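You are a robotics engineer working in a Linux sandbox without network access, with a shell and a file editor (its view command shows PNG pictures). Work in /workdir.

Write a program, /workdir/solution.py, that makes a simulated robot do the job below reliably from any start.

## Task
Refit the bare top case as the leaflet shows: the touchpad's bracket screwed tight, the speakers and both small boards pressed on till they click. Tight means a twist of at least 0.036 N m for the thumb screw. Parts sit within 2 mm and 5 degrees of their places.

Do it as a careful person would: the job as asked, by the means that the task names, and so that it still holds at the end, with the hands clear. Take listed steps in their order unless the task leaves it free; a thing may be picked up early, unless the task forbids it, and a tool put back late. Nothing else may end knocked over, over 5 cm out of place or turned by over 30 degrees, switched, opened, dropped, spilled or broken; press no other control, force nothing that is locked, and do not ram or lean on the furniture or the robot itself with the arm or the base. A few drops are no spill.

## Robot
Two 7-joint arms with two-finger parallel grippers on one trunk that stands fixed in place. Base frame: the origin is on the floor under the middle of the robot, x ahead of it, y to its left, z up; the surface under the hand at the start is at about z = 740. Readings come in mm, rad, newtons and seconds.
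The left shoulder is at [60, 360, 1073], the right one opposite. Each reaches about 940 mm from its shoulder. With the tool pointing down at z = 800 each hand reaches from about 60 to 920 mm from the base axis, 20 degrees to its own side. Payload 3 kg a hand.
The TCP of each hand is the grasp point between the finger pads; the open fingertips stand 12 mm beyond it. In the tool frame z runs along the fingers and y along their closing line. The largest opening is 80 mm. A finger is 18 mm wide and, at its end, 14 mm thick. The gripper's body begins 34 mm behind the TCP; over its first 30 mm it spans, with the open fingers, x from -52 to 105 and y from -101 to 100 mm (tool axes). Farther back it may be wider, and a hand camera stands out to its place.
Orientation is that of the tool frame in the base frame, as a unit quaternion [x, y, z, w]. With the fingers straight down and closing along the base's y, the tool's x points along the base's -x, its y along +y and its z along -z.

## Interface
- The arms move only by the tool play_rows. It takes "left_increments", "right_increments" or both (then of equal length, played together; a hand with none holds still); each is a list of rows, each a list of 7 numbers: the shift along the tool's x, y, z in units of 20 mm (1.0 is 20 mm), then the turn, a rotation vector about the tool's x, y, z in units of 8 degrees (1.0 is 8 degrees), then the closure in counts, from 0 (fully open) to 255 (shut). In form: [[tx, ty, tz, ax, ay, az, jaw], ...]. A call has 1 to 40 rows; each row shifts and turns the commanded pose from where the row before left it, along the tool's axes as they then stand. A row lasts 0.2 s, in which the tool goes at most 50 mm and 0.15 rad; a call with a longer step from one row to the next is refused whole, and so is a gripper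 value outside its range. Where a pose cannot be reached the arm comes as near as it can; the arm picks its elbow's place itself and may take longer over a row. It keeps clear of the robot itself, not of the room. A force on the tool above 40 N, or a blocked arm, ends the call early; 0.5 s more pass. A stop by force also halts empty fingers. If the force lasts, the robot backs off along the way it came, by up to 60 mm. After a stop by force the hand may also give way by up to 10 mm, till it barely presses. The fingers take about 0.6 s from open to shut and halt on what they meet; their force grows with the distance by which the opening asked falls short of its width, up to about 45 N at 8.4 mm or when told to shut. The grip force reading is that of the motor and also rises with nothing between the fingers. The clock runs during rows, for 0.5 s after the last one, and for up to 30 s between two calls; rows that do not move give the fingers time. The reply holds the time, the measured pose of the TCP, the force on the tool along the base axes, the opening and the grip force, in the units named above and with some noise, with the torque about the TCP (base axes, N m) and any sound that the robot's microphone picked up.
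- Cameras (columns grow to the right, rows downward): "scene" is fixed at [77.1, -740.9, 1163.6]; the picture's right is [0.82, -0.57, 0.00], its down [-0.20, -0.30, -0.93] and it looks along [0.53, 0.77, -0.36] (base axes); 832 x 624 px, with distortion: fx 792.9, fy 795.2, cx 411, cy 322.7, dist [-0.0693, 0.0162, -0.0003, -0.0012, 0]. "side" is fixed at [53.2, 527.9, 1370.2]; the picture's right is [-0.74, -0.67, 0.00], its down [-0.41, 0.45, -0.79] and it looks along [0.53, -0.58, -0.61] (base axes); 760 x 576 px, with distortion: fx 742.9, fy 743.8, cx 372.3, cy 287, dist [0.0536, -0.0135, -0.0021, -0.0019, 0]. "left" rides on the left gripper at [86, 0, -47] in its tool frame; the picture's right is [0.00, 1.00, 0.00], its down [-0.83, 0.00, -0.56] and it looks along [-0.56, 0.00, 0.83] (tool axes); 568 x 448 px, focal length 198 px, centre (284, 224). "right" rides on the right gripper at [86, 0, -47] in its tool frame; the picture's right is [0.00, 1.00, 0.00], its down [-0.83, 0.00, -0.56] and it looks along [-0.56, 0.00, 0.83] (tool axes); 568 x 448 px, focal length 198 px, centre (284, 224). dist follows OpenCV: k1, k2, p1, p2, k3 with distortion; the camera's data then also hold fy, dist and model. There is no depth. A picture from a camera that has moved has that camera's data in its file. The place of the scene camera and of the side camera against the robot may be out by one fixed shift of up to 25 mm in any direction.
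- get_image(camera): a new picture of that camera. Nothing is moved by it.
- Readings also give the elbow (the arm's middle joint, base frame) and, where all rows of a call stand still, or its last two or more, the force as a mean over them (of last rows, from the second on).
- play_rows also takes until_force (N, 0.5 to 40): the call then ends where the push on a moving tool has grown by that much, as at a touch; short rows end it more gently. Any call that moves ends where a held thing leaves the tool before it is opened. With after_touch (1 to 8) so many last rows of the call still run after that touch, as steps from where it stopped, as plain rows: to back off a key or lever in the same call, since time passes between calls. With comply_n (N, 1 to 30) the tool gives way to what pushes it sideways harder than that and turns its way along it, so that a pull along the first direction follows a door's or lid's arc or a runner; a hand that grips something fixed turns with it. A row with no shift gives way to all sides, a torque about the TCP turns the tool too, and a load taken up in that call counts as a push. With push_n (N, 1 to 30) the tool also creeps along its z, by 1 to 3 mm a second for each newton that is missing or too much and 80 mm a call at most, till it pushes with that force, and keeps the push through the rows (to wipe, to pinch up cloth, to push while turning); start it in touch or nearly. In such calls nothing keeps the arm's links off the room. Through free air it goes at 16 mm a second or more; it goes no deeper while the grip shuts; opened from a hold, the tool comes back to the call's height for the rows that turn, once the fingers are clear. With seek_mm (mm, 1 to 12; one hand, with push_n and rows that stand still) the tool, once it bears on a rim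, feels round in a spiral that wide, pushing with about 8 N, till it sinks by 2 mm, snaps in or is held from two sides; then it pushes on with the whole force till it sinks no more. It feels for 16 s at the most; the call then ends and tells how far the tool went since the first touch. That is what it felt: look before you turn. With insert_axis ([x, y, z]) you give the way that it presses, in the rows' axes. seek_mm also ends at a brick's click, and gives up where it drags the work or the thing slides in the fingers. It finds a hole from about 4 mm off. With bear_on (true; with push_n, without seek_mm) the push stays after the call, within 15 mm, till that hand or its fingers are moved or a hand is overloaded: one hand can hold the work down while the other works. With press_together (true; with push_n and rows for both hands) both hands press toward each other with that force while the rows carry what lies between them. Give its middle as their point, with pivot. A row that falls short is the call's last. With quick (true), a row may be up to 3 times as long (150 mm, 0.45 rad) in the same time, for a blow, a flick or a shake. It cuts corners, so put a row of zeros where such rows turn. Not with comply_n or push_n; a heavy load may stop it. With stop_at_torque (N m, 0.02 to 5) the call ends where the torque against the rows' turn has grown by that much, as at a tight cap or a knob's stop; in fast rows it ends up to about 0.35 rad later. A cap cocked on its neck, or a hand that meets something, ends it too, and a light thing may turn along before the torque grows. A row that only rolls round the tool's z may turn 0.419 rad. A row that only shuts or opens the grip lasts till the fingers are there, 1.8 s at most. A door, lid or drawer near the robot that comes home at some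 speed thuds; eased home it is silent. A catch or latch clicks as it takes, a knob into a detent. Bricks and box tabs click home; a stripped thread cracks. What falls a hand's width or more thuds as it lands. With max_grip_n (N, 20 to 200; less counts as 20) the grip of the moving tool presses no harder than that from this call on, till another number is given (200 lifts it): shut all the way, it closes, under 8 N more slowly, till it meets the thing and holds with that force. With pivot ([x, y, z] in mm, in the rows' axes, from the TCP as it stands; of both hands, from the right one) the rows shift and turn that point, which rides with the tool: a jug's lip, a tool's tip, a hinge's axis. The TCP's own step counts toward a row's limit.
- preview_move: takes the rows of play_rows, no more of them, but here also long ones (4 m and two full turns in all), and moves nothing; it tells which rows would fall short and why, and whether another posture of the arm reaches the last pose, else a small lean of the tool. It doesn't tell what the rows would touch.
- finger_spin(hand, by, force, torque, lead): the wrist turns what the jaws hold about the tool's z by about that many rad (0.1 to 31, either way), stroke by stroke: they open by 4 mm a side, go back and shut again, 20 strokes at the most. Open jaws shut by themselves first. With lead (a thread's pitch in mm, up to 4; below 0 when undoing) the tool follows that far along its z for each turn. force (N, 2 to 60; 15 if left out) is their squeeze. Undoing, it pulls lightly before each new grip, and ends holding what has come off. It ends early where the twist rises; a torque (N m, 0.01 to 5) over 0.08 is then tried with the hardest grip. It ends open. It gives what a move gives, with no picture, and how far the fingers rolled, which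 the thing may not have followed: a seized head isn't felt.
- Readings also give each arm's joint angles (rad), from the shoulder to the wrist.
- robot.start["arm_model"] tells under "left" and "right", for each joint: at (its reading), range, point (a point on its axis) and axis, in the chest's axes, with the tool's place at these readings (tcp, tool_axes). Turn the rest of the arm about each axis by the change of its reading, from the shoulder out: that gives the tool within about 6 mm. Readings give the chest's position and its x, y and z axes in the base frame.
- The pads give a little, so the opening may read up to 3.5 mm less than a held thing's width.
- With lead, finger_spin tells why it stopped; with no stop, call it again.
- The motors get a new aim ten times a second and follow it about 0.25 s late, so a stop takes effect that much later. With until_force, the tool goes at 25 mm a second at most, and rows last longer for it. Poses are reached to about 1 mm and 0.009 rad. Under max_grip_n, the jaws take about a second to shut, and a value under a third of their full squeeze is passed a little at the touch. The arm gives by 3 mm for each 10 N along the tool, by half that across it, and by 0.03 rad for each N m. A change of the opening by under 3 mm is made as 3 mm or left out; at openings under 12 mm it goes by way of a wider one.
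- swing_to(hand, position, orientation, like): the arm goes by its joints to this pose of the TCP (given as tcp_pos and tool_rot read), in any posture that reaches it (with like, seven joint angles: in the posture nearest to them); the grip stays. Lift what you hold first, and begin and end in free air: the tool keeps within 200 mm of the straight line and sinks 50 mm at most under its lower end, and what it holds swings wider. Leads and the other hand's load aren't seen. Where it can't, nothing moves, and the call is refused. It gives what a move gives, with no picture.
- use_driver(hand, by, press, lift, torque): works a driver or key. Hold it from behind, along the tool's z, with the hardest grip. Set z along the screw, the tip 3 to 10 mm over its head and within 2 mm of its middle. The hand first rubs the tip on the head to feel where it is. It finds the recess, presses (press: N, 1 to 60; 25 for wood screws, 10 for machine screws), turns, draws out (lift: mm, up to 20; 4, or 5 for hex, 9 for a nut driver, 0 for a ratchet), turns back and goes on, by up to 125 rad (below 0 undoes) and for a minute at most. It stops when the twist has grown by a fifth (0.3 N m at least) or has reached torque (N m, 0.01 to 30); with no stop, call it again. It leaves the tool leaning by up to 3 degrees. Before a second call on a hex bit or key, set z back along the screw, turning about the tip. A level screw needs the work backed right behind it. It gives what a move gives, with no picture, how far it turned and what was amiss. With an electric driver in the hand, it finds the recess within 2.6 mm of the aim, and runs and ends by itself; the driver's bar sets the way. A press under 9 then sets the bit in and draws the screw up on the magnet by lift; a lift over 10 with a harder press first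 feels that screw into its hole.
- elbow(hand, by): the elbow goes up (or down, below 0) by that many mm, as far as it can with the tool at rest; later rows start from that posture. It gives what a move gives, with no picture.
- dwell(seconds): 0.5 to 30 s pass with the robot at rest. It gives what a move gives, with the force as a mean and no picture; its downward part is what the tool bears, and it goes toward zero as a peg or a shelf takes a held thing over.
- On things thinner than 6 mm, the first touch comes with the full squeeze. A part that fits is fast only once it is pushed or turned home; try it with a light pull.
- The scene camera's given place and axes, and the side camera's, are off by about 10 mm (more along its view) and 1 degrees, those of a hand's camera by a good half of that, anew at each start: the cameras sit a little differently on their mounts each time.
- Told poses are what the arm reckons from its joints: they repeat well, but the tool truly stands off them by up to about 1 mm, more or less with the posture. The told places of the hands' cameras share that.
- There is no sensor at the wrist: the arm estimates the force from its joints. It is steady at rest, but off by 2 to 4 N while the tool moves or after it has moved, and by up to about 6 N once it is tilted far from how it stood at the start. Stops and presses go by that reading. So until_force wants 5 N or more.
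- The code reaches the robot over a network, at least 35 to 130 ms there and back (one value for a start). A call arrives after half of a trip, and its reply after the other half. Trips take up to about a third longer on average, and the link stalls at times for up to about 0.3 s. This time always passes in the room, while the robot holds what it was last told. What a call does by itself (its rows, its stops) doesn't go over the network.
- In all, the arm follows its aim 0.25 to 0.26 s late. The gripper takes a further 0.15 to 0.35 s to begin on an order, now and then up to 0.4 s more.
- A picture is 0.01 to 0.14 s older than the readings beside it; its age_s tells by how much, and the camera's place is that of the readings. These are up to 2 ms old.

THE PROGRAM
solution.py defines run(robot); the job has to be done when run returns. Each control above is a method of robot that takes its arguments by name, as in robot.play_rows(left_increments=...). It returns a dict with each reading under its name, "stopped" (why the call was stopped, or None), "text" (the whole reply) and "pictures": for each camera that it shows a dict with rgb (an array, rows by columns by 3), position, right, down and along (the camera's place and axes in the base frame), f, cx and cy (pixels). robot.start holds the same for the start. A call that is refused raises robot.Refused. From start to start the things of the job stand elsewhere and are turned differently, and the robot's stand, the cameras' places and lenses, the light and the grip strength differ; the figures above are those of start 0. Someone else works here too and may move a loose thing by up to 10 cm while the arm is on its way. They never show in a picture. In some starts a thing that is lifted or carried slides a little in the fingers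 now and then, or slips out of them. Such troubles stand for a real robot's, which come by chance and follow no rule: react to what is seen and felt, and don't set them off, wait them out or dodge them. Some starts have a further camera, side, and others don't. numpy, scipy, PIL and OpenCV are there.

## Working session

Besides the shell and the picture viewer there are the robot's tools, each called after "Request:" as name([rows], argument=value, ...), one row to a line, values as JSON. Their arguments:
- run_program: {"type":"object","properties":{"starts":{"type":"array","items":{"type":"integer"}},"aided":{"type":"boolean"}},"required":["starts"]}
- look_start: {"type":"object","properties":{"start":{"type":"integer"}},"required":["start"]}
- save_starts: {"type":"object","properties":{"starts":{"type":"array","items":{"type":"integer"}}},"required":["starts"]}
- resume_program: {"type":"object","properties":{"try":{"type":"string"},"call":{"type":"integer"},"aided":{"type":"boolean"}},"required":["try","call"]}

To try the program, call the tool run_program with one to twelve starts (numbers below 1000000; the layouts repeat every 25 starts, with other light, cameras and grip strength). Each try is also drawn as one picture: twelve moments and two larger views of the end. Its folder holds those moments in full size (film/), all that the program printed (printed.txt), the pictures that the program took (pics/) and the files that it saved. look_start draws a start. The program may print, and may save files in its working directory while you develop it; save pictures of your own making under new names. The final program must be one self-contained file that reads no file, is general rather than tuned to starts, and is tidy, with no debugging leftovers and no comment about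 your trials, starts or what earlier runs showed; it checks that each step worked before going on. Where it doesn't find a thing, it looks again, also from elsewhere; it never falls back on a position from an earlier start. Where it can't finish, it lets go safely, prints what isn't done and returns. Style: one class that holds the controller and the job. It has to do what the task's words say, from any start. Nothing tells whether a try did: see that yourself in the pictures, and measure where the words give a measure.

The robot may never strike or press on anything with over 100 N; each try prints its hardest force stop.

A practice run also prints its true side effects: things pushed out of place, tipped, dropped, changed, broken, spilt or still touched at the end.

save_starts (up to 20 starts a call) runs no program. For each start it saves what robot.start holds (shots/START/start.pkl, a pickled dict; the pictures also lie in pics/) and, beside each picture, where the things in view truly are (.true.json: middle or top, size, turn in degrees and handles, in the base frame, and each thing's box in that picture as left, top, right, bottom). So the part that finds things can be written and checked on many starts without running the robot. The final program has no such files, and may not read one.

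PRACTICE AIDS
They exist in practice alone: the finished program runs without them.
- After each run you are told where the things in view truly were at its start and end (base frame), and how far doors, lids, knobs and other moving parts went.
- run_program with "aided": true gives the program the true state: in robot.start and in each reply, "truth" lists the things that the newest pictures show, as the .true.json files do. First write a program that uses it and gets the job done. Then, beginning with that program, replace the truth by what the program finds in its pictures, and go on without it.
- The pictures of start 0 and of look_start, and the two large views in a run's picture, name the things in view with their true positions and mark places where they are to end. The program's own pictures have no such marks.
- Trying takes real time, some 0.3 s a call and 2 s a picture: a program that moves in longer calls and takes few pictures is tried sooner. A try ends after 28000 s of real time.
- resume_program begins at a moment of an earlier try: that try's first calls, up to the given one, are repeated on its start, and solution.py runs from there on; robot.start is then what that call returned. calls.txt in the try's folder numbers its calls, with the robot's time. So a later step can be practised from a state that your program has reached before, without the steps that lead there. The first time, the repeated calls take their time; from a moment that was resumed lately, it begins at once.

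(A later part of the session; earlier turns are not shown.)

```bash
cd /workdir; cat src/e_grips.py; sed -n 1,400p src/f_class.py
```

```text
# ---------------------------------------------------------------- grips
# A grip is the tool's pose in a thing's frame, once that frame is spun about its z: as symmetry allows,
# or as the closing jaws will turn the thing.

def grip(tool, width, opening, spin=np.eye(4), cost=0.0, entry=0):
    """entry is how far back along its x the tool comes down before it slides to the grip."""
    return Record(tool=tool, width=width, opening=opening, spin=spin, cost=cost, entry=entry)


def part_grips(kind, skews=(0,), rises=(0,)):
    """Grips on a part. It may lie skew between the fingers, or with one side risen by so many mm."""
    grips = []
    for along, yaw, lean, skew, rise in product(kind.grips, kind.yaws, LEANS, skews, rises):
        rotation = pointing(yaw, lean)
        middle = rotation @ (-np.clip(lean / 4, -4, 6), 0, FINGERTIP)
        corner = rotation @ (-9 * np.sign(lean), 0, FINGERTIP)
        tool = pose((-middle[0], along - middle[1], max(kind.tip - 0.6 * abs(rise), 2.4) - corner[2]), rotation)
        spin = level(0, along, 0, skew) @ tipped(math.degrees(math.asin(2 * rise / kind.width))) @ level(0, -along, 0)
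        cost = abs(along - kind.grips[0]) / 20 + abs(skew) / 5 + 2 * abs(rise)
        grips.append(grip(tool, kind.width, kind.width + (14 if skew or rise else 8), spin, cost))
    return grips


def tipped_tool(angle, yaw, lean, aside, reach):
    """The tool at a tipped thing, whose origin lies aside along the tool's x; the fingertips reach past it."""
    rotation = turn(0, -angle, 0) @ pointing(yaw, lean)
    return pose(-rotation @ (aside, 0, FINGERTIP - reach), rotation)


def ear_grips(angle):
    """Grips from ear to ear of a tipped speaker; a change of the tool's lean rolls it."""
    return [grip(raised(tipped_tool(angle, yaw, lean, aside, reach), 1.3), 64.4, 72, cost=abs(aside) / 3 + 5 - reach)
            for yaw, lean, aside, reach in product((0, 180), (-8, -15, 38, 46), (0, -3, 3, -6, 6), (3, 4.5))]


def side_grips(angle):
    """Grips across a speaker that lies on its side."""
    frame = tipped(-angle) @ level(math.copysign(4.6, angle), 0, -8.15)
    grips = part_grips(Record(grips=[0], yaws=(90, 270), width=9.2, tip=11), (0, -12, 12), (0, -1.3, 1.3, -2.5, 2.5))
    return [grip(frame @ each.tool, each.width, each.opening, frame @ each.spin @ inverse(frame), each.cost) for each in grips]


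def moving_ways(kind, angle):
    """Ways to move a part that is tipped by an angle, the best first: grips, and the angle to set it down at."""
    crosswise = [part_grips(Record(grips=kind.grips, yaws=(0, 180), width=width, tip=tip))
                 for board, width, tip in ((POWER_BOARD, 13, 5.3), (PORT_BOARD, 15.2, 5.9)) if kind is board]
    aslant = part_grips(kind, (0, -12, 12), np.linspace(-3.5, 3.5, 8))
    ways = [(grips, UPRIGHT) for grips in (part_grips(kind), part_grips(kind, (-12, 12, -24, 24)), *crosswise, aslant)]
    if kind is SPEAKER and abs(angle) > 25:
        on_side = math.copysign(LYING, angle)
        ways += [(ear_grips(angle), math.copysign(35, angle)), (side_grips(on_side), on_side)]
    return ways


def driving_grips():
    return [grip(tipped_tool(UPRIGHT, 0, 0, 0, 1.6), 9.6, 14, level(0, 0, 0, spin)) for spin in range(0, 360, 15)]


def head_grips(angle, squarely=False):
    """Grips on a screw's head; squarely is across the plane in which it is tipped."""
    turns = [(0, yaw) if angle % 180 else (yaw, 0) for yaw in range(0, 360, 180 if squarely else 15)]
    grips, most = [], 3.5 if angle % 180 else 1.6
    for (spin, yaw), lean, aside in product(turns, LEANS, (0, -3, 3, -5, 5, -7, 7)):
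        corner = (9 + aside * np.sign(lean)) * math.sin(math.radians(abs(lean)))
        reach = min(most, (SCREW_HEIGHT[angle] - 1.3 - corner) / math.cos(math.radians(lean)))
        if reach > most - 1.1:
            cost = aside ** 2 / 9 + 2 * abs(math.sin(math.radians(2 * yaw))) + most - reach
            grips.append(grip(tipped_tool(angle, yaw, lean, aside, reach), 9.6, 16, level(0, 0, 0, spin), cost))
    return grips


def shank_grips(angle):
    if angle == LYING:
        return [grip(tipped_tool(LYING, 0, 0, -12.3, 3.6), 2.3, 8, entry=1.8)]
    return [grip(tipped_tool(UPSIDE_DOWN, 180, 0, 0, -4.2), 2.3, 12, level(0, 0, 0, spin)) for spin in range(0, 360, 15)]


def pushers():
    """Poses of the shut fingers that push a screw's head at the origin along x."""
    tools = []
    for (yaw, lean), aside, height in product([(90, 0), (270, 0), *product((0, 180), LEANS)], range(-10, 11, 5), (-3, -1, 1, 2.5)):
        rotation = pointing(yaw, lean)
        edge = max(cloud((-9, 9), (-14, 14), [FINGERTIP]) @ rotation.T, key=lambda corner: corner[0])
        overhang = max(0, rotation[0, 2] / rotation[2, 2] * (5 - height))
        tools.append(pose((-8.5 - overhang - edge[0], aside, height - edge[2]), rotation))
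    return np.array(tools)


# ---------------------------------------------------------------- the controller and the job

WIDE, HOVER = 80, 25
GENTLE, FIRM = 20, 200
ATTEMPTS = 14
QUICK_STROKES = 18
# Places of the left hand (x, y, z, yaw, lean) for looking at the case from far to near, and round the job board's rim.
LOOKOUTS = [(-40, 290, 150, 0, 15), (25, 250, 125, -70, 0), (-60, 20, 130, 0, 15), (-50, 0, 75, 0, 0), (-50, 0, 75, -120, 0)]
OUTPOSTS = [(-10, 180, 85, 0, 0), (110, 170, 85, 0, 10), (110, 360, 90, 0, 10), (-30, 380, 90, 10, 10),
            (-170, 350, 90, 0, 0), (-170, 120, 90, 0, 0)]


class Refit:
    """Drives both arms through the leaflet's steps. A mishap raises RuntimeError, and the step begins anew."""

    def __init__(self, robot):
        self.robot, self.reading = robot, robot.start
        self.shoulder = {hand: np.add(robot.start["chest position"], robot.start["arm_model"][hand]["point"][0])
                         for hand in SIDE}
        self.aim = {hand: self.told(hand) for hand in SIDE}
        self.opening = dict.fromkeys(SIDE, WIDE)
        self.mount, self.case_seen_by = {}, {}
        self.case = self.leaflet = self.held = None
        self.things, self.blanks, self.failures = [], [], []
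        self.surveys, self.lost = 0, False

    # ------------------------------------------------------------ the job

    def run(self):
        before, after = ([(name, partial(self.install, kind, level(*seat))) for name, kind, seat in parts]
                         for parts in (STEPS_BEFORE_SCREWS, STEPS_AFTER_SCREWS))
        screws = [(f"thumb screw {number}", partial(self.fasten, level(*hole, SCREW_STARTED)))
                  for number, hole in enumerate(HOLES, 1)]
        steps = [("finding the case", self.get_ready)] + before + screws + after
        while steps and self.persist(*steps[0]):
            steps.pop(0)
        self.persist("clearing the hands", self.retire)
        print("Not done: " + ", ".join(name for name, _ in steps) if steps else "The top case is refitted.")

    def persist(self, name, step):
        """Try a step until it says that it is done; if that takes long, look the board over anew."""
        for attempt in range(ATTEMPTS):
            self.lost |= attempt % 5 == 4
            try:
                self.let_go()
                for hand in SIDE:
                    self.unwind(hand)
                if step():
                    return True
            except (RuntimeError, self.robot.Refused) as mishap:
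                print(f"{name}: {mishap}")
        return False

    def fail(self, tool, mishap):
        """Give a step up, and shun from now on the pose of the tool at which it went wrong."""
        self.failures.append(tool)
        raise RuntimeError(mishap)

    def get_ready(self):
        self.find_case()
        self.survey()
        return True

    def retire(self):
        for hand in SIDE if self.case is not None else ():
            self.cross(hand, self.parking(hand))
        return True

    def install(self, kind, seat):
        """Put a part on its seat, and press it on if it is one that clicks. Of two alike, take the one on the seat's side."""
        part = max(self.at_hand(kind), key=lambda each: each.pose[1, 3] * seat[1, 3])
        grips, targets = part_grips(kind), [(self.case @ seat, 0)]
        self.make_room(part, seat)
        plan = self.plan(part, grips, targets)
        self.examine(part, plan and plan.hand)
        seated = self.sits(part, seat)
        if not part.attached and (kind.clicks or not seated):
            plan = self.plan(part, grips, targets)
            if not plan:
                self.set_aside(part)
                return False
            self.take(part, plan)
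            if not seated:
                self.lift(plan.hand)
                self.lower_onto(seat)
            if kind.clicks:
                self.press_on(seat)
            self.release()
            self.examine(part, plan.hand)
        part.done = self.sits(part, seat)
        if not part.done:
            raise RuntimeError("it does not sit in its place")
        return True

    def lower_onto(self, seat):
        hand, kind = self.held.hand, self.held.kind
        travel = 3.5 if kind.clicks else 1.8
        self.line_up(seat)
        self.feel(hand, (0, 0, -kind.depth - 6))
        if self.height_over(seat) > travel:
            self.push(hand, 10)
        if self.height_over(seat) > travel:
            self.push(hand, 10, seek_mm=2.5)
        if self.height_over(seat) > travel and not self.held.attached:
            raise RuntimeError("it does not go down onto its seat")

    def press_on(self, seat):
        """Press the held part harder and harder until it clicks."""
        part = self.held
        for force in (16, 26, 35):
            if not part.attached:
                self.feel(part.hand, (0, 0, -16), force, speed=1.2)
        part.attached = part.attached or self.height_over(seat) < 0.8
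        if not part.attached:
            self.release()
            raise RuntimeError("it does not click")

    def sits(self, part, seat):
        """Whether a part that has just been examined lies on a seat."""
        if apart(part.pose, self.case @ seat) < 10:
            self.refit_case(part.hand, part.views)
        error, slack = inverse(self.case @ seat) @ part.pose, 2 if part.attached else 1
        turned = wrapped(heading(error), 180 if part.kind.symmetric else 360)
        return max(apart(error, np.eye(4)) / 1.8, abs(error[2, 3]) / 1.7, abs(turned) / 3.5, tilt(error) / 4.5) < slack

    def fasten(self, hole):
        """Start the nearest loose screw in a hole and turn it tight."""
        screw = min(self.at_hand(THUMB_SCREW), key=lambda each: apart(each.pose, self.case @ hole))
        if not screw.attached:
            self.make_room(screw, hole)
            self.examine(screw)
            plan = posture(screw.pose) == UPRIGHT and self.plan(screw, driving_grips(), [(self.case @ hole, 0)])
            if not plan:
                self.set_aside(screw)
                return False
            self.pick(screw, plan)
            self.line_up(hole)
            if not self.feel(plan.hand, (0, 0, -11), speed=1.5) or not -2.5 < self.height_over(hole) < 1.7:
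                raise RuntimeError("it does not go into its hole")
            self.run_down()
        tight = self.tighten(screw)
        height = self.head_height(screw.hand, hole)
        screw.attached = tight if height is None else height < SCREW_STARTED - 1.3
        screw.done = tight and screw.attached
        if not screw.done:
            raise RuntimeError("it is not tight yet" if screw.attached else "its thread has not taken")
        screw.pose = raised(self.case @ hole, SCREW_TIGHT - SCREW_STARTED)
        return True

    def run_down(self):
        """Turn the held screw most of its way in, by quarter turns that keep the fingers off the pins."""
        screw, hand = self.held, self.held.hand
        too_low = max(0, 9.7 - screw.grip.tool[2, 3])
        axis = raised(self.aim[hand], too_low)
        screw.pose, screw.axis = self.told(hand) @ inverse(screw.grip.tool), inverse(self.case) @ axis
        self.held, screw.attached = None, True
        self.play(hand, [(axis @ level(0, 0, too_low, angle), 0) for angle in (22.5, 45)])
        for stroke in range(QUICK_STROKES):
            depth = max(too_low, stroke / 8)
            back = [(axis @ level(0, 0, depth, angle), 14.5) for angle in np.linspace(45, -45, 5)]
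            forth = [(axis @ level(0, 0, depth + step / 32, 22.5 * step - 45), 0) for step in range(5)]
            if self.play(hand, back + forth) or not self.holds(hand, screw.grip):
                break

    def tighten(self, screw):
        """Turn a started screw on until it takes the twist; tells whether it did."""
        hand, start = screw.hand, self.case_seen_by[screw.hand] @ screw.axis @ level(0, 0, 2.4, -43)
        if np.linalg.norm(self.aim[hand][:3, 3] - start[:3, 3]) > 5:
            self.opening[hand] = 15
            self.travel(hand, raised(start, HOVER))
        self.jaws(hand, 15)
        for _ in range(16):
            self.move(hand, start, speed=8)
            self.note(self.robot.finger_spin(hand=hand, by=1.5, force=15, torque=0.055, lead=0.5))
            self.aim[hand], self.opening[hand] = self.told(hand), max(15, self.width(hand))
            tight = "rose to the torque" in self.reading["text"]
            if tight or "hold nothing" in self.reading["text"]:
                break
        self.withdraw(hand)
        return tight

    # ------------------------------------------------------------ making room

    def make_room(self, newcomer, seat):
        """Set aside what lies on a seat or where the fingers will be."""
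        room = Record(pose=self.case @ seat, form=newcomer.form)
        for thing in self.loose():
            for _ in range(4):
                footprint = moved(thing.pose, underside(thing.form)) * (1, 1, 0) + (0, 0, room.pose[2, 3])
                if thing is not newcomer and clearance([room], footprint) < 23:
                    self.examine(thing)
                    self.set_aside(thing)

    def set_aside(self, thing):
        """Bring a thing to the free strip that both hands reach; on the way it is set upright if it can be."""
        if thing.form is not SCREW:
            ways = moving_ways(thing.kind, roll(thing.pose))
        else:
            angle = posture(thing.pose)
            ways = [(head_grips(angle), angle)]
            if angle == LEANING:
                ways.insert(0, (head_grips(angle, squarely=True), UPRIGHT))
            elif angle != UPRIGHT and (plan := self.plan(thing, shank_grips(angle))):
                self.pick(thing, plan)
                self.hand_over()
                return self.put_down()
        for grips, angle in ways:
            if plan := self.plan(thing, grips, self.free_places(thing, angle)):
                self.pick(thing, plan)
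                return self.set_down(plan.target)
        if thing.form is not SCREW:
            raise RuntimeError("no grip reaches the part")
        self.sweep(thing)

    def hand_over(self):
        """Pass a screw that is held by its shank to the other hand, which takes it by its head."""
        screw, giver = self.held, self.held.hand
        taker, grasp = OTHER[giver], driving_grips()[0]
        for angle, height in ((60, 40), (60, 60), (LYING, 105)):
            x, _, z = moved(self.case, (-150, 0, height))
            place = level(x, 0, z, 90 * SIDE[taker]) @ tipped(angle)
            points = moved(place, np.vstack([moved(each.tool, hand_points(0, 24)) for each in (screw.grip, grasp)]))
            if clearance(self.obstacles(), points) > 25:
                break
        self.travel(giver, place @ screw.grip.tool)
        meeting = self.told(giver) @ inverse(screw.grip.tool) @ grasp.tool
        self.opening[taker] = 24
        self.cross(taker, meeting @ level(0, 0, -60))
        self.settle(taker, meeting @ level(0, 0, -10))
        self.feel(taker, 10 * meeting[:3, 2])
        self.jaws(taker, 0, max_grip_n=GENTLE)
        if self.holds(taker, grasp):
            screw.hand, screw.grip, screw.angle = taker, grasp, UPRIGHT
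        empty = OTHER[screw.hand]
        self.jaws(empty, 20)
        self.move(empty, shifted(self.aim[empty], (0, 60 * SIDE[empty], 0)), speed=15)

    def sweep(self, screw):
        """Push a screw that no grip reaches to a more open or a nearer place."""
        obstacles, middle, options = self.obstacles(screw), self.resting(screw)[:3, 3], []
        ground, tools = surface(self.floors(), middle[:2]), pushers()
        for hand, direction in product(SIDE, range(0, 360, 15)):
            frame = level(*middle, direction)
            starts = frame @ tools
            costs = self.effort(hand, starts, (0, 0), obstacles)
            for distance in (15, 30, 45):
                shift = distance * frame[:3, 0]
                lane = moved(frame, cloud(range(3, distance), (-3, 3), [0]))[:, :2]
                before, after = (max(0, self.wrist(hand, pose(at, pointing(0)))[0] - 690) for at in (middle, middle + shift))
                if surface(obstacles, lane).max() > ground + 1 or after > before:
                    break
                costs = np.maximum(costs, self.effort(hand, shifted(starts, shift), (0, 0), obstacles))
                uneven = np.abs(surface(obstacles, grid(around(shifted(frame, shift * 0.8), 24), 2)) - ground) > 1
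                total = costs + distance / 30 + 20 * uneven.mean() + after / 4 + tools[:, 2, 3] / 3 + np.abs(tools[:, 1, 3]) / 5
                options.append((total.min(), hand, starts[total.argmin()], shift))
        cost, hand, start, shift = min(options, key=lambda option: option[0], default=[np.inf] * 4)
        if cost == np.inf:
            raise RuntimeError("the fingers cannot get at the screw")
        self.opening[hand] = 0
        self.travel(hand, raised(start, HOVER))
        self.come_down(hand, start)
        self.feel(hand, shift, 10)
        screw.pose = shifted(screw.pose, shift * 0.8)
        self.move(hand, shifted(self.aim[hand], -4 * shift / np.linalg.norm(shift)), speed=4)
        self.withdraw(hand)

    def free_places(self, thing, angle):
        """Poses, each with a cost, at which a thing tipped by an angle can rest on the strip before the case.

        A screw is best turned so that it would roll along the strip and not off it.
        """
        height = MAT + (SCREW_HEIGHT[angle] if thing.form is SCREW else thing.kind.width / 2 * abs(tipped(angle)[2, 0]))
        places = [level(x, y, height, yaw) @ tipped(angle)
                  for x, y, yaw in product((-175, -150), range(-180, 181, 30), range(-180, 180, 30))]
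        points = carried(places, underside(thing.form))
        gaps = clearance(self.obstacles(thing)[1:], moved(self.case, points * (1, 1, 0) + (0, 0, MAT)))
        options = []
        for place, gap, nearest in zip(places, gaps, points[..., 0].min(1)):
            if gap > 8 and nearest > -198:
                turned = 2.5 * abs(place[0, 1]) if thing.form is SCREW else abs(heading(place)) / 30
                options.append((self.case @ place, (40 - gap) / 5 + abs((self.case @ place)[1, 3]) / 100 + turned))
        return sorted(options, key=lambda option: option[1])[:72]

    # ------------------------------------------------------------ finding things

    def find_case(self):
        for place in ((420, 200, 1000), (480, 280, 1040), None):
            fits = [fit(CASE, guess, [view], (20, 20, 10, 1.5, 1.5, 5), (6, 4, 3, 2, 1.5))
                    for view in map(self.look, SIDE)
                    for guess in search(CASE, (BENCH_HEIGHT - BENCH, 0.5), [view], (350, 950, -400, 400), range(0, 360, 4), 4, 3)]
            found, support = best_of(fits)
            if support > 0.5:
                self.case = level(*found[:2, 3], BENCH_HEIGHT - BENCH, heading(found))
                return
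            for hand in SIDE if place else ():
                self.move(hand, pose(np.multiply(place, (1, SIDE[hand], 1)), pointing(0)))
        raise RuntimeError("the case is not in sight")

    def survey(self):
        """Look the job board over with both hands, each time from other places, and note what lies where."""
        ahead, inward, lower, swing = [(0, 0, 0, 0), (40, -40, 20, -30), (-40, 60, 20, 30)][self.surveys % 3]
        self.surveys += 1
        views = []
        for hand, side in SIDE.items():
            own, self.opening[hand] = [], WIDE
            for x, y, z, yaw, lean in LOOKOUTS + OUTPOSTS:
                place = pose((x + ahead, side * (y - inward * (y > 100)), max(z - lower, 65)), pointing(side * (yaw + swing), lean))
                self.travel(hand, self.within_reach(hand, self.case @ place))
                own.append(self.look(hand))
            if hand not in self.mount:
                mount, case, support = calibrate(own[:len(LOOKOUTS)], self.case)
                if support < 0.6:
                    raise RuntimeError(f"the {hand} camera does not show the case clearly")
                self.mount[hand], self.case = mount, case
            views += [mounted(view, self.mount[hand]) for view in own]
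            self.refit_case(hand, nearest_views(own, self.case[:3, 3]))
        self.things = [thing for thing in self.things if thing.done or thing.attached or thing.form is SCREW]
        self.find_leaflet(views)
        area = np.repeat(self.case[:2, 3], 2) + (-250, 220, -432, 432)
        for kind in (BRACKET, TOUCHPAD, SPEAKER, SPEAKER, PORT_BOARD, BAR, POWER_BOARD):
            if self.count(kind) < 1 + (kind is SPEAKER):
                found, support = find_part(kind, views, area, self.case[2, 3], self.things)
                if support > 0.5:
                    self.add(kind, found)
        if self.count(THUMB_SCREW) < len(HOLES):
            self.find_screws(self.screw_spots(views, area, 10))
        self.lost = False

    def find_leaflet(self, views):
        area = np.repeat(self.case[:2, 3], 2) + (155, 280, -200, 200)
        fits = [fit(LEAFLET, guess, views, (9, 9, 1, 0.1, 0.1, 3), (8, 6, 4, 2, 1.5))
                for guess in search(LEAFLET, (self.case[2, 3] + BENCH, 0), views, area, range(-20, 21), 3, 8)]
        found, support = best_of(each for each in fits if each[0][0, 3] > area[0])
        if support > 0.5:
            self.leaflet = Record(pose=found, form=LEAFLET_ROOM)

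    def screw_spots(self, views, area, count, searched=None):
        """Places in an area that may hold a screw and are not taken by a known thing, the likeliest first."""
        points = grid(area, 1.5)
        points = np.dstack([points, surface(self.floors(), points) + 6])
        darkness = dark_spots(views, points)
        for blank in self.blanks:
            darkness[np.linalg.norm(points[..., :2] - blank[:2, 3], axis=2) < 9] *= 0.6
        known = [thing for thing in self.obstacles(searched)[1:] if not any(thing is floor for floor in self.floors())]
        spots = [(points[i, j], darkness[i, j]) for i, j in peaks(darkness, 5, 80)
                 if clearance(known, points[None, i, j] - (0, 0, 5)) > 1.2][:2 * count]
        rated = [(spot, dark + fit_screw(nearest_views(views, spot), spot, self.floors())[1]) for spot, dark in spots]
        return [spot for spot, _ in sorted(rated, key=lambda item: -item[1])[:count]]

    def find_screws(self, spots):
        """Look closely at likely spots until all screws are known."""
        for spot in map(pose, spots):
            if self.count(THUMB_SCREW) < len(HOLES) and all(apart(spot, thing.pose) > 9 for thing in self.things):
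                screw = self.add(THUMB_SCREW, spot)
                try:
                    self.examine(screw)
                except RuntimeError:
                    self.forget(screw)
                    self.blanks.append(spot)

    def add(self, kind, place):
        self.things.append(Record(kind=kind, form=kind.form, pose=place, hand=None, views=[], done=False, attached=False))
        return self.things[-1]

    def forget(self, thing):
        self.things, self.lost = self.others(thing), True

    def others(self, thing):
        return [other for other in self.things if other is not thing]

    def count(self, kind):
        return sum(thing.kind is kind for thing in self.things)

    def loose(self, kind=None):
        return [thing for thing in self.things if not thing.done and (kind is None or thing.kind is kind)]

    def at_hand(self, kind):
        """The loose things of a kind. If none is known, or anything has been lost, the board is looked over first."""
        if self.lost or not self.loose(kind):
            self.survey()
        if not self.loose(kind):
            raise RuntimeError("it is not in sight")
        return self.loose(kind)

    def examine(self, thing, hand=None):
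        """Measure a thing from close by. Follow it if it has been moved, and forget it if it is gone."""
        for _ in range(5):
            expected = thing.pose
            thing.hand, thing.views = self.close_views(hand, expected[:3, 3], 3 if thing.form is SCREW else 2)
            thing.pose, hand = self.recognise(thing), None
            if thing.pose is None:
                break
            if apart(thing.pose, expected) < 20:
                return
        self.forget(thing)
        raise RuntimeError("it is not where it was seen")

    def recognise(self, thing):
        """The pose of a thing in its views, at or near where it was; None if they do not show it."""
        others, area = self.others(thing), around(thing.pose, 130)
```

```bash
cd /workdir; sed -n 400,810p src/f_class.py
```

```text
        others, area = self.others(thing), around(thing.pose, 130)
        if thing.form is SCREW:
            found, score = fit_screw(thing.views, thing.pose[:3, 3], self.floors())
            if score < 0.62:
                fits = [fit_screw(thing.views, spot, self.floors()) for spot in self.screw_spots(thing.views, area, 3, thing)]
                fits = [(place, merit - 0.13 * (apart(place, thing.pose) > 20)) for place, merit in fits]
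                found, score = best_of([(found, score)] + fits)
            return found if score > 0.52 and all(apart(found, other.pose) > 7 for other in others) else None
        found, support = fit_part(thing.kind, thing.pose, thing.views, others)
        if support < 0.7:
            found, support = best_of([(found, support), find_part(thing.kind, thing.views, area, self.case[2, 3], others)])
        return found if support > 0.55 else None

    def close_views(self, hand, point, count):
        """The hand that has looked at a point from several sides, and its views."""
        tools = [pose(point + (0, 0, height) - back * pointing(yaw)[:, 0], pointing(yaw))
                 for yaw, back, height in product(range(0, 360, 20), (45, 0, -45, -90, -130), (40, 65, 100))]
        rays = np.array([(tool @ CAMERA)[:3, 3] - point for tool in tools])
        distances = np.linalg.norm(rays, axis=1)
        costs = {each: self.effort(each, tools, (WIDE, WIDE), self.obstacles(), 20) + distances / 20 for each in SIDE}
        hand = hand or min(SIDE, key=lambda each: costs[each].min() + 0.5 * self.is_parked(each))
        costs, views, self.opening[hand] = costs[hand], [], WIDE
        if costs.min() == np.inf:
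            raise RuntimeError("it lies out of reach")
        for _ in range(count):
            swings = np.array([self.yaw(hand, tool) for tool in tools]) - self.yaw(hand, self.aim[hand])
            best = np.argmin(costs + np.abs(swings) / 80)
            self.travel(hand, tools[best])
            views.append(self.look(hand))
            angles = np.degrees(np.arccos(np.clip(rays @ rays[best] / distances / distances[best], -1, 1)))
            costs = costs + np.maximum(45 - angles, 0) / 5
        return hand, views

    def confirm(self, thing, view):
        """Refine a thing's pose with one more view, and make sure that it still lies there."""
        views, spread, others = thing.views + [view], (2, 2, 2, 0.3, 0.3, 2), self.others(thing)
        if thing.form is SCREW:
            views, spread = list(map(brightened, views)), screw_spread(thing.pose)
        found, _ = fit(thing.form, thing.pose, views, spread, (3, 2, 1.5, 1.5), others)
        if apart(found, thing.pose) > 3 or fit(thing.form, found, views[-1:], [0.2] * 6, (1.5, 1.5), others)[1] < 0.3:
            raise RuntimeError("it has been moved")
        thing.pose = found

    def head_height(self, hand, hole):
        """How high a screw's head stands over the case's floor at a hole; None if none is seen."""
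        _, views = self.close_views(hand, (self.case @ hole)[:3, 3], 2)
        self.refit_case(hand, views)
        found, support = best_of(fit(SCREW_HEAD, raised(self.case @ hole, lift), views, (0.5, 0.5, 1, 0.1, 0.1, 0.1), (2, 1.5, 1.5))
                                 for lift in (-3, -2, -1, 0, 1))
        return (inverse(self.case) @ found)[2, 3] if support > 0.4 else None

    def refit_case(self, hand, views):
        """Measure the case anew in views of one hand, since each arm reckons its place a little differently."""
        measure = partial(fit, CASE, views=views, spread=(1.5, 1.5, 0.6, 0.02, 0.02, 0.3), blockers=self.things)
        found, support = measure(self.case, reaches=(2, 2, 1.5, 1.5))
        if support < 0.72:
            guesses = search(CASE, (self.case[2, 3], 0.5), views, around(self.case, 50), heading(self.case) + np.arange(-4, 5), 2, 2)
            slid = best_of(map(measure, guesses + [self.case]))
            found, support = slid if slid[1] > max(0.7, support + 0.15) else (found, support)
        if support < 0.4:
            raise RuntimeError("the case is not where it was")
        self.case_seen_by[hand] = found
        self.reckon_like(hand)

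    def reckon_like(self, hand):
        """Take the case, with what is fitted to it, to lie where a hand has last seen it."""
        case = self.case_seen_by.get(hand, self.case)
        for thing in self.things:
            if thing.done or thing.attached:
                thing.pose = case @ inverse(self.case) @ thing.pose
        self.case = case

    def refit_grip(self, view):
        """Measure how the held thing sits in the fingers, where it may have slid."""
        thing, tool = self.held, self.told(self.held.hand)
        guess, axes = tool @ inverse(thing.grip.tool), np.abs(thing.grip.tool[:3, :3])
        measure = partial(fit, thing.form, views=[view], spread=np.r_[axes @ (0.3, 0.1, 0.8), 0.2, 0.2, 0.2], reaches=(3, 2, 1.5, 1.5))
        found, support = measure(guess)
        if thing.form is SCREW:
            slid = best_of(measure(raised(guess, lift)) for lift in (-1.5, 1.5))
        else:
            slid = measure(guess, spread=np.r_[axes @ (3, 0.1, 3), axes @ (0.2, 5, 0.2)], reaches=(8, 6, 4, 3, 2, 1.5, 1.5))
        found, support = slid if slid[1] > support + 0.1 else (found, support)
        if support < 0.3 or thing.form is SCREW and not 7.5 < (inverse(found) @ tool)[2, 3] < 12.5:
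            raise RuntimeError("it has slid in the fingers")
        thing.pose, thing.grip.tool = found, inverse(found) @ tool

    def look(self, hand):
        self.reckon_like(hand)
        picture = self.robot.get_image(camera=hand)["pictures"][hand]
        return view_of(picture, self.told(hand)[:3, 3], self.width(hand), self.mount.get(hand, np.eye(4)))

    # ------------------------------------------------------------ planning

    def floors(self):
        """What a screw may rest on."""
        return [Record(pose=self.case, form=GROUND)] + [thing for thing in self.things if thing.done and thing.kind is BRACKET]

    def obstacles(self, but=None):
        """All that a hand may run into, the ground first."""
        leaflet = self.leaflet or Record(pose=self.case @ level(150, 0, BENCH), form=UNSEEN_LEAFLET_ROOM)
        fixed = [Record(pose=self.case, form=GROUND), Record(pose=self.case, form=FIXTURES), leaflet]
        return fixed + [thing for thing in self.others(but) if thing is not self.held]

    def resting(self, thing):
        """A thing's pose, lifted out of its floor if it was measured a little too low."""
        least = surface(self.floors(), thing.pose[:2, 3]) + (SCREW_HEIGHT[posture(thing.pose)] if thing.form is SCREW else 0)
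        return raised(thing.pose, np.clip(least - thing.pose[2, 3], 0, 1.5))

    def easy_yaw(self, hand, tool):
        """The yaw at which the wrist is in the middle of its range."""
        x, y, _ = tool[:3, 3] - self.shoulder[hand]
        return math.degrees(math.atan2(y, x)) - SIDE[hand] * min(45, 90 - tilt(tool[:3, :3] @ DOWN))

    def yaw(self, hand, tool):
        easy = self.easy_yaw(hand, tool)
        return easy + wrapped(heading(tool[:3, :3] @ DOWN) - easy)

    def wrist(self, hand, tool):
        """How far the wrist is from the shoulder, and how far it is twisted from the middle of its range."""
        x, y, z = moved(inverse(tool), self.shoulder[hand]) + (0, 0, 207)
        return math.hypot(z, math.hypot(x, y) - 88), abs(wrapped(math.degrees(math.atan2(y, x)) + 45 * SIDE[hand]))

    def strain(self, hand, tool):
        """How awkward a pose is for an arm; infinite if it is out of reach."""
        stretch, twist = self.wrist(hand, tool)
        if stretch > 713 or twist > 157 or apart(tool, self.parking(OTHER[hand])) < 330:
            return np.inf
        return twist / 200 + max(0, twist - 110) / 20 + max(0, stretch - 680) / 10 + tilt(tool[:3, :3] @ DOWN) / 8

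    def within_reach(self, hand, tool):
        """A pose drawn up or toward the shoulder until the arm reaches it and the hand is clear of the room."""
        inward = (self.shoulder[hand] - tool[:3, 3]) * (1, 1, 0)
        shifts = np.array([share * inward + (0, 0, up) for share, up in product(np.arange(0, 0.4, 0.02), (0, 30, 60, 100))])
        costs = self.effort(hand, [shifted(tool, shift) for shift in shifts], (WIDE, WIDE), self.obstacles(), 20)
        return shifted(tool, shifts[np.argmin(costs + np.linalg.norm(shifts, axis=1) / 40)])

    def effort(self, hand, tools, jaws, obstacles, margin=6):
        """The cost of each tool pose: its strain, earlier failures, and the room for the jaws between two openings."""
        tools, failed = np.array(tools), 0
        for failure in self.failures:
            alike = np.abs((tools[:, :3, 1:3] * failure[:3, 1:3]).sum(1))
            failed += (alike > (0.94, 0.98)).all(1) & (np.linalg.norm((tools - failure)[:, :2, 3], axis=1) < 8)
        costs = np.array([self.strain(hand, tool) for tool in tools]) + np.where(failed < 2, 5 * failed, np.inf)
        able = np.isfinite(costs)
        if able.any():
            gaps = clearance(obstacles, carried(tools[able], hand_points(*jaws)))
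            costs[able] += np.where(gaps > margin / 6, np.maximum(margin - gaps, 0) / 2, np.inf)
        return costs

    def plan(self, thing, grips, targets=None):
        """The easiest hand and grip that take a thing to one of the targets (poses with costs), or None."""
        best, obstacles, place = None, self.obstacles(thing), self.resting(thing)
        for hand in SIDE:
            tools = [place @ each.spin @ each.tool for each in grips]
            costs = self.effort(hand, tools, (grips[0].width, grips[0].opening), obstacles)
            costs += np.array([each.cost for each in grips]) + (hand != thing.hand)
            for index in np.argsort(costs)[:3000 // len(targets or [None])]:
                if costs[index] < (best.cost if best else np.inf):
                    target, cost = (None, 0) if targets is None else self.best_target(hand, grips[index], targets, obstacles)
                    if costs[index] + cost < (best.cost if best else np.inf):
                        best = Record(hand=hand, grip=grips[index], target=target, cost=costs[index] + cost)
        return best

    def best_target(self, hand, grasp, targets, obstacles):
        if not targets:
            return None, np.inf
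        costs = self.effort(hand, [target @ grasp.tool for target, _ in targets], (grasp.width, grasp.opening), obstacles)
        costs += [cost for _, cost in targets]
        return targets[costs.argmin()][0], costs.min()

    # ------------------------------------------------------------ taking and leaving

    def pick(self, thing, plan):
        self.take(thing, plan)
        self.lift(plan.hand)

    def take(self, thing, plan):
        """Close the fingers on a thing where it lies."""
        hand, grasp = plan.hand, Record(**vars(plan.grip))
        if thing.hand != hand:
            thing.hand, thing.views = self.close_views(hand, thing.pose[:3, 3], 2)
        self.opening[hand] = grasp.opening
        self.travel(hand, raised(thing.pose @ grasp.spin @ grasp.tool, HOVER))
        self.confirm(thing, self.look(hand))
        goal = self.resting(thing) @ grasp.spin @ grasp.tool
        self.come_down(hand, goal @ level(grasp.entry, 0, 0))
        if grasp.entry:
            self.move(hand, self.aim[hand] @ level(-grasp.entry - 0.7, 0, 0), speed=1)
        self.jaws(hand, 0, max_grip_n=GENTLE if thing.form is SCREW else FIRM)
        if not self.holds(hand, grasp):
            self.fail(goal, "the fingers have missed it")
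        if not grasp.entry:
            grasp.tool = grasp.tool @ nudge(six_of(inverse(goal) @ self.told(hand)) * (1, 0, 1, 0, 1, 0))
        self.held, thing.grip = thing, grasp
        thing.angle = posture(thing.pose) if thing.form is SCREW or tilt(thing.pose) > 70 else UPRIGHT

    def come_down(self, hand, goal):
        """Lower open fingers to a pose, making sure that nothing is in their way."""
        self.settle(hand, raised(goal, 10))
        for gain in (1, 0.5):
            rest = self.told(hand)[2, 3] - goal[2, 3]
            if rest > 0.6:
                self.feel(hand, (0, 0, -gain * rest))
        if self.told(hand)[2, 3] - goal[2, 3] > 1.5:
            self.fail(goal, "the fingers have met something")

    def lift(self, hand):
        """Raise the held thing, unless something holds it fast."""
        if self.feel(hand, (0, 0, 12), 15, speed=4):
            self.release()
            raise RuntimeError("it is held fast")
        self.move(hand, raised(self.aim[hand], HOVER - 12), speed=12)

    def line_up(self, seat):
        """Bring the held thing just over its seat, by what the camera shows of both."""
        thing, hand = self.held, self.held.hand
        for height, approach in ((HOVER, self.travel), (thing.kind.depth + 3, partial(self.move, speed=8))):
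            approach(hand, raised(self.case @ seat @ thing.grip.tool, height))
            view = self.look(hand)
            self.refit_grip(view)
            self.refit_case(hand, [view])
        self.settle(hand, raised(self.case @ seat @ thing.grip.tool, height), np.abs(thing.form.solids[:, 3]).max())

    def height_over(self, seat):
        return (self.told(self.held.hand) @ inverse(self.held.grip.tool))[2, 3] - (self.case @ seat)[2, 3]

    def set_down(self, target):
        hand, goal = self.held.hand, target @ self.held.grip.tool
        self.travel(hand, raised(goal, HOVER))
        self.move(hand, raised(goal, 6), speed=10)
        self.feel(hand, (0, 0, -11), speed=1.5)
        self.release()

    def put_down(self):
        """Set the held thing on the free strip, or else right below the hand."""
        thing, hand = self.held, self.held.hand
        target, cost = self.best_target(hand, thing.grip, self.free_places(thing, thing.angle), self.obstacles())
        if cost < np.inf:
            return self.set_down(target)
        self.feel(hand, (0, 0, self.case[2, 3] + BENCH - self.told(hand)[2, 3]))
        self.release()

    def release(self):
        """Open the fingers; at a part only a little at first, until they are well above the case's rim."""
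        thing, hand, self.held = self.held, self.held.hand, None
        thing.pose = self.told(hand) @ inverse(thing.grip.tool)
        self.jaws(hand, thing.grip.width + 2)
        if thing.form is not SCREW:
            self.move(hand, raised(self.aim[hand], 4), speed=2)
        self.jaws(hand, thing.grip.opening)
        self.withdraw(hand)

    def withdraw(self, hand):
        self.resume(hand)
        self.move(hand, raised(self.aim[hand], HOVER), speed=10)

    def let_go(self):
        """Leave both hands empty and above the work."""
        for hand in SIDE if self.case is not None else ():
            is_low = self.told(hand)[2, 3] < self.case[2, 3] + 32
            if self.held and self.held.hand == hand and self.held.attached:
                self.release()
            elif self.held and self.held.hand == hand:
                if is_low:
                    self.lift(hand)
                self.put_down()
            elif is_low:
                self.jaws(hand, min(max(self.opening[hand], self.width(hand) + 7), WIDE))
                self.withdraw(hand)

    # ------------------------------------------------------------ moving

    def parking(self, hand):
        return pose((350, 500 * SIDE[hand], 990), pointing(-10 * SIDE[hand]))

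    def is_parked(self, hand):
        return apart(self.aim[hand], self.parking(hand)) < 20

    def unwind(self, hand):
        """Park an arm whose elbow has wandered to the side, in a posture like the one that it began with."""
        if self.case is not None and abs(self.reading[f"{hand}_joint angles"][2]) > 1:
            parking = self.parking(hand)
            with suppress(RuntimeError):
                self.cross(hand, parking)
            if self.told(hand)[2, 3] > parking[2, 3] - 110:
                self.note(self.robot.swing_to(hand=hand, position=parking[:3, 3].tolist(),
                                              orientation=Rotation.from_matrix(parking[:3, :3]).as_quat().tolist(),
                                              like=self.robot.start[f"{hand}_joint angles"]))
                self.aim[hand] = self.told(hand)

    def travel(self, hand, goal):
        """Take a hand to a pose, with the other one out of its way."""
        if not self.is_parked(OTHER[hand]):
            self.cross(OTHER[hand], self.parking(OTHER[hand]))
        self.cross(hand, goal)

    def cross(self, hand, goal):
        """Take a hand to a pose by the lowest way that is clear."""
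        start, obstacles = self.aim[hand], self.obstacles()
        points = hand_points(*sorted((self.width(hand), max(self.opening[hand], self.width(hand)))))
        laden = self.held and self.held.hand == hand
        if laden:
            points = np.vstack([points, moved(inverse(self.held.grip.tool), underside(self.held.form))])
        routes = [[start, goal]]
        for back, height in product((0, 90), (50, 70, 100, 150, 200)):
            a, b = (raised(end, max(0, self.case[2, 3] + height - end[2, 3])) for end in (start, goal))
            routes.append([start, a, shifted(a, (-back, 0, 0)), shifted(b, (-back, 0, 0)), b, goal])
        wanted, tried = min(20, clearance(obstacles, carried([start, goal], points)).min() - 1), []
        for route in routes:
            tools = [tool for a, b in zip(route, route[1:]) for tool in self.path(hand, a, b, 15)]
            tried.append((route, clearance(obstacles, carried(tools, points)).min()))
            if tried[-1][1] >= wanted:
                break
        route, _ = best_of(tried)
        self.move(hand, *[b for a, b in zip(route, route[1:]) if not np.allclose(a, b)], goal, speed=30 if laden else 45)
        self.resume(hand)

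    def path(self, hand, start, goal, speed):
        """Poses from one to another, a row apart, that keep the wrist within its range and end gently."""
        ends = []
        for tool in (start, goal):
            yaw = self.yaw(hand, tool)
            ends.append(np.r_[tool[:3, 3], yaw, six_of(pose(rotation=tool[:3, :3] @ DOWN @ turn(0, 0, -yaw)))[3:]])
        change = ends[1] - ends[0]
        rows = max(np.linalg.norm(change[:3]) / speed, np.linalg.norm(change[3:]) / 7.8)
        count = math.ceil(rows - 0.3)
        shares = np.minimum(np.arange(1, count + 2) / (count + 0.3), 1)
        return [pose(at[:3], turn(*at[4:]) @ turn(0, 0, at[3]) @ DOWN) for at in ends[0] + np.outer(shares, change)]

    def move(self, hand, *goals, speed=45, **options):
        tools = [tool for a, b in zip((self.aim[hand], *goals), goals) for tool in self.path(hand, a, b, speed)]
        if self.play(hand, [(tool, self.opening[hand]) for tool in tools], **options) and not options:
            self.fail(goals[-1], f"the {hand} arm has not arrived")

    def settle(self, hand, goal, lever=0):
        """Go to a pose and correct what the arm falls short; with a lever, also its turn about the vertical."""
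        self.move(hand, goal, speed=10)
        for gain in (0.8, 0.4):
            aim, told = self.aim[hand], self.told(hand)
            shift, swing = goal[:3, 3] - told[:3, 3], (lever > 0) * heading(goal @ inverse(told))
            if np.linalg.norm(shift * (1, 1, 0.4)) > 0.4 or lever * math.radians(abs(swing)) > 0.4:
                self.move(hand, pose(aim[:3, 3] + gain * shift, turn(0, 0, gain * swing) @ aim[:3, :3]), speed=10)

    def feel(self, hand, shift, force=6, speed=2.5):
        """Shift a hand until the force on it has grown by so much; tells whether it did."""
        start, direction = self.aim[hand], np.divide(shift, np.linalg.norm(shift))
        self.move(hand, shifted(start, shift), speed=speed, until_force=force)
        if self.reading["stopped"]:
            self.aim[hand] = shifted(start, direction * (direction @ (self.told(hand) - start)[:3, 3]))
        return bool(self.reading["stopped"])

    def push(self, hand, force, **options):
        self.play(hand, [(self.aim[hand], self.opening[hand])] * 8, push_n=force, insert_axis=list(-self.aim[hand][2, :3]), **options)
        self.aim[hand] = pose(self.told(hand)[:3, 3], self.aim[hand][:3, :3])

    def jaws(self, hand, opening, **options):
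        self.play(hand, [(self.aim[hand], opening)] * 3, **options)

    def resume(self, hand):
        """Go on from where a hand is, if that is clearly not where it was sent."""
        aim, told = self.aim[hand], self.told(hand)
        error = six_of(inverse(aim) @ told)
        if np.linalg.norm(error[3:]) > 1.5:
            self.aim[hand] = told
        elif np.linalg.norm(error[:3]) > 1.5:
            self.aim[hand] = pose(told[:3, 3], aim[:3, :3])

    def play(self, hand, steps, **options):
        """Play a row for each pose and opening; tells whether the robot stopped early or fell short."""
        for first in range(0, len(steps), 40):
            rows, start, aim = [], self.aim[hand], self.aim[hand]
            for tool, opening in steps[first:first + 40]:
                step = six_of(inverse(aim) @ tool) / (20, 20, 20, 8, 8, 8)
                rows.append(step.round(6).tolist() + [round(255 * (1 - opening / WIDE))])
                aim = tool
            self.note(self.robot.play_rows(**{f"{hand}_increments": rows}, **options))
            halted = self.reading["stopped"] or np.abs(six_of(inverse(aim) @ self.told(hand))).max() > 6
            self.aim[hand], self.opening[hand] = self.told(hand) if halted else aim, opening
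            self.check_load(hand, start)
            if halted:
                return True
        return False

    def check_load(self, hand, start):
        """Notice a lost load. It will lie a little way back on the move from start, since a stop takes time."""
        thing = self.held
        if thing and not self.holds(thing.hand, thing.grip):
            way = (self.told(hand) - start)[:3, 3] * (hand == thing.hand)
            below = shifted(self.told(thing.hand), -way * 40 / max(np.linalg.norm(way), 40)) @ inverse(thing.grip.tool)
            self.held, thing.pose = None, level(*below[:2, 3], self.case[2, 3], heading(below))
            raise RuntimeError("it has slipped out of the fingers")

    def note(self, reading):
        self.reading = reading
        if self.held and self.held.kind.clicks and "snap" in reading["text"]:
            self.held.attached = True

    def holds(self, hand, grasp):
        return max(0.75 * grasp.width - 1, grasp.width - 4.5) < self.width(hand) < grasp.width + 2.5

    def width(self, hand):
        return self.reading[f"{hand}_grip_width"]

    def told(self, hand):
        return pose(self.reading[f"{hand}_tcp_pos"], Rotation.from_quat(self.reading[f"{hand}_tool_rot"]).as_matrix())


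def run(robot):
    Refit(robot).run()
```

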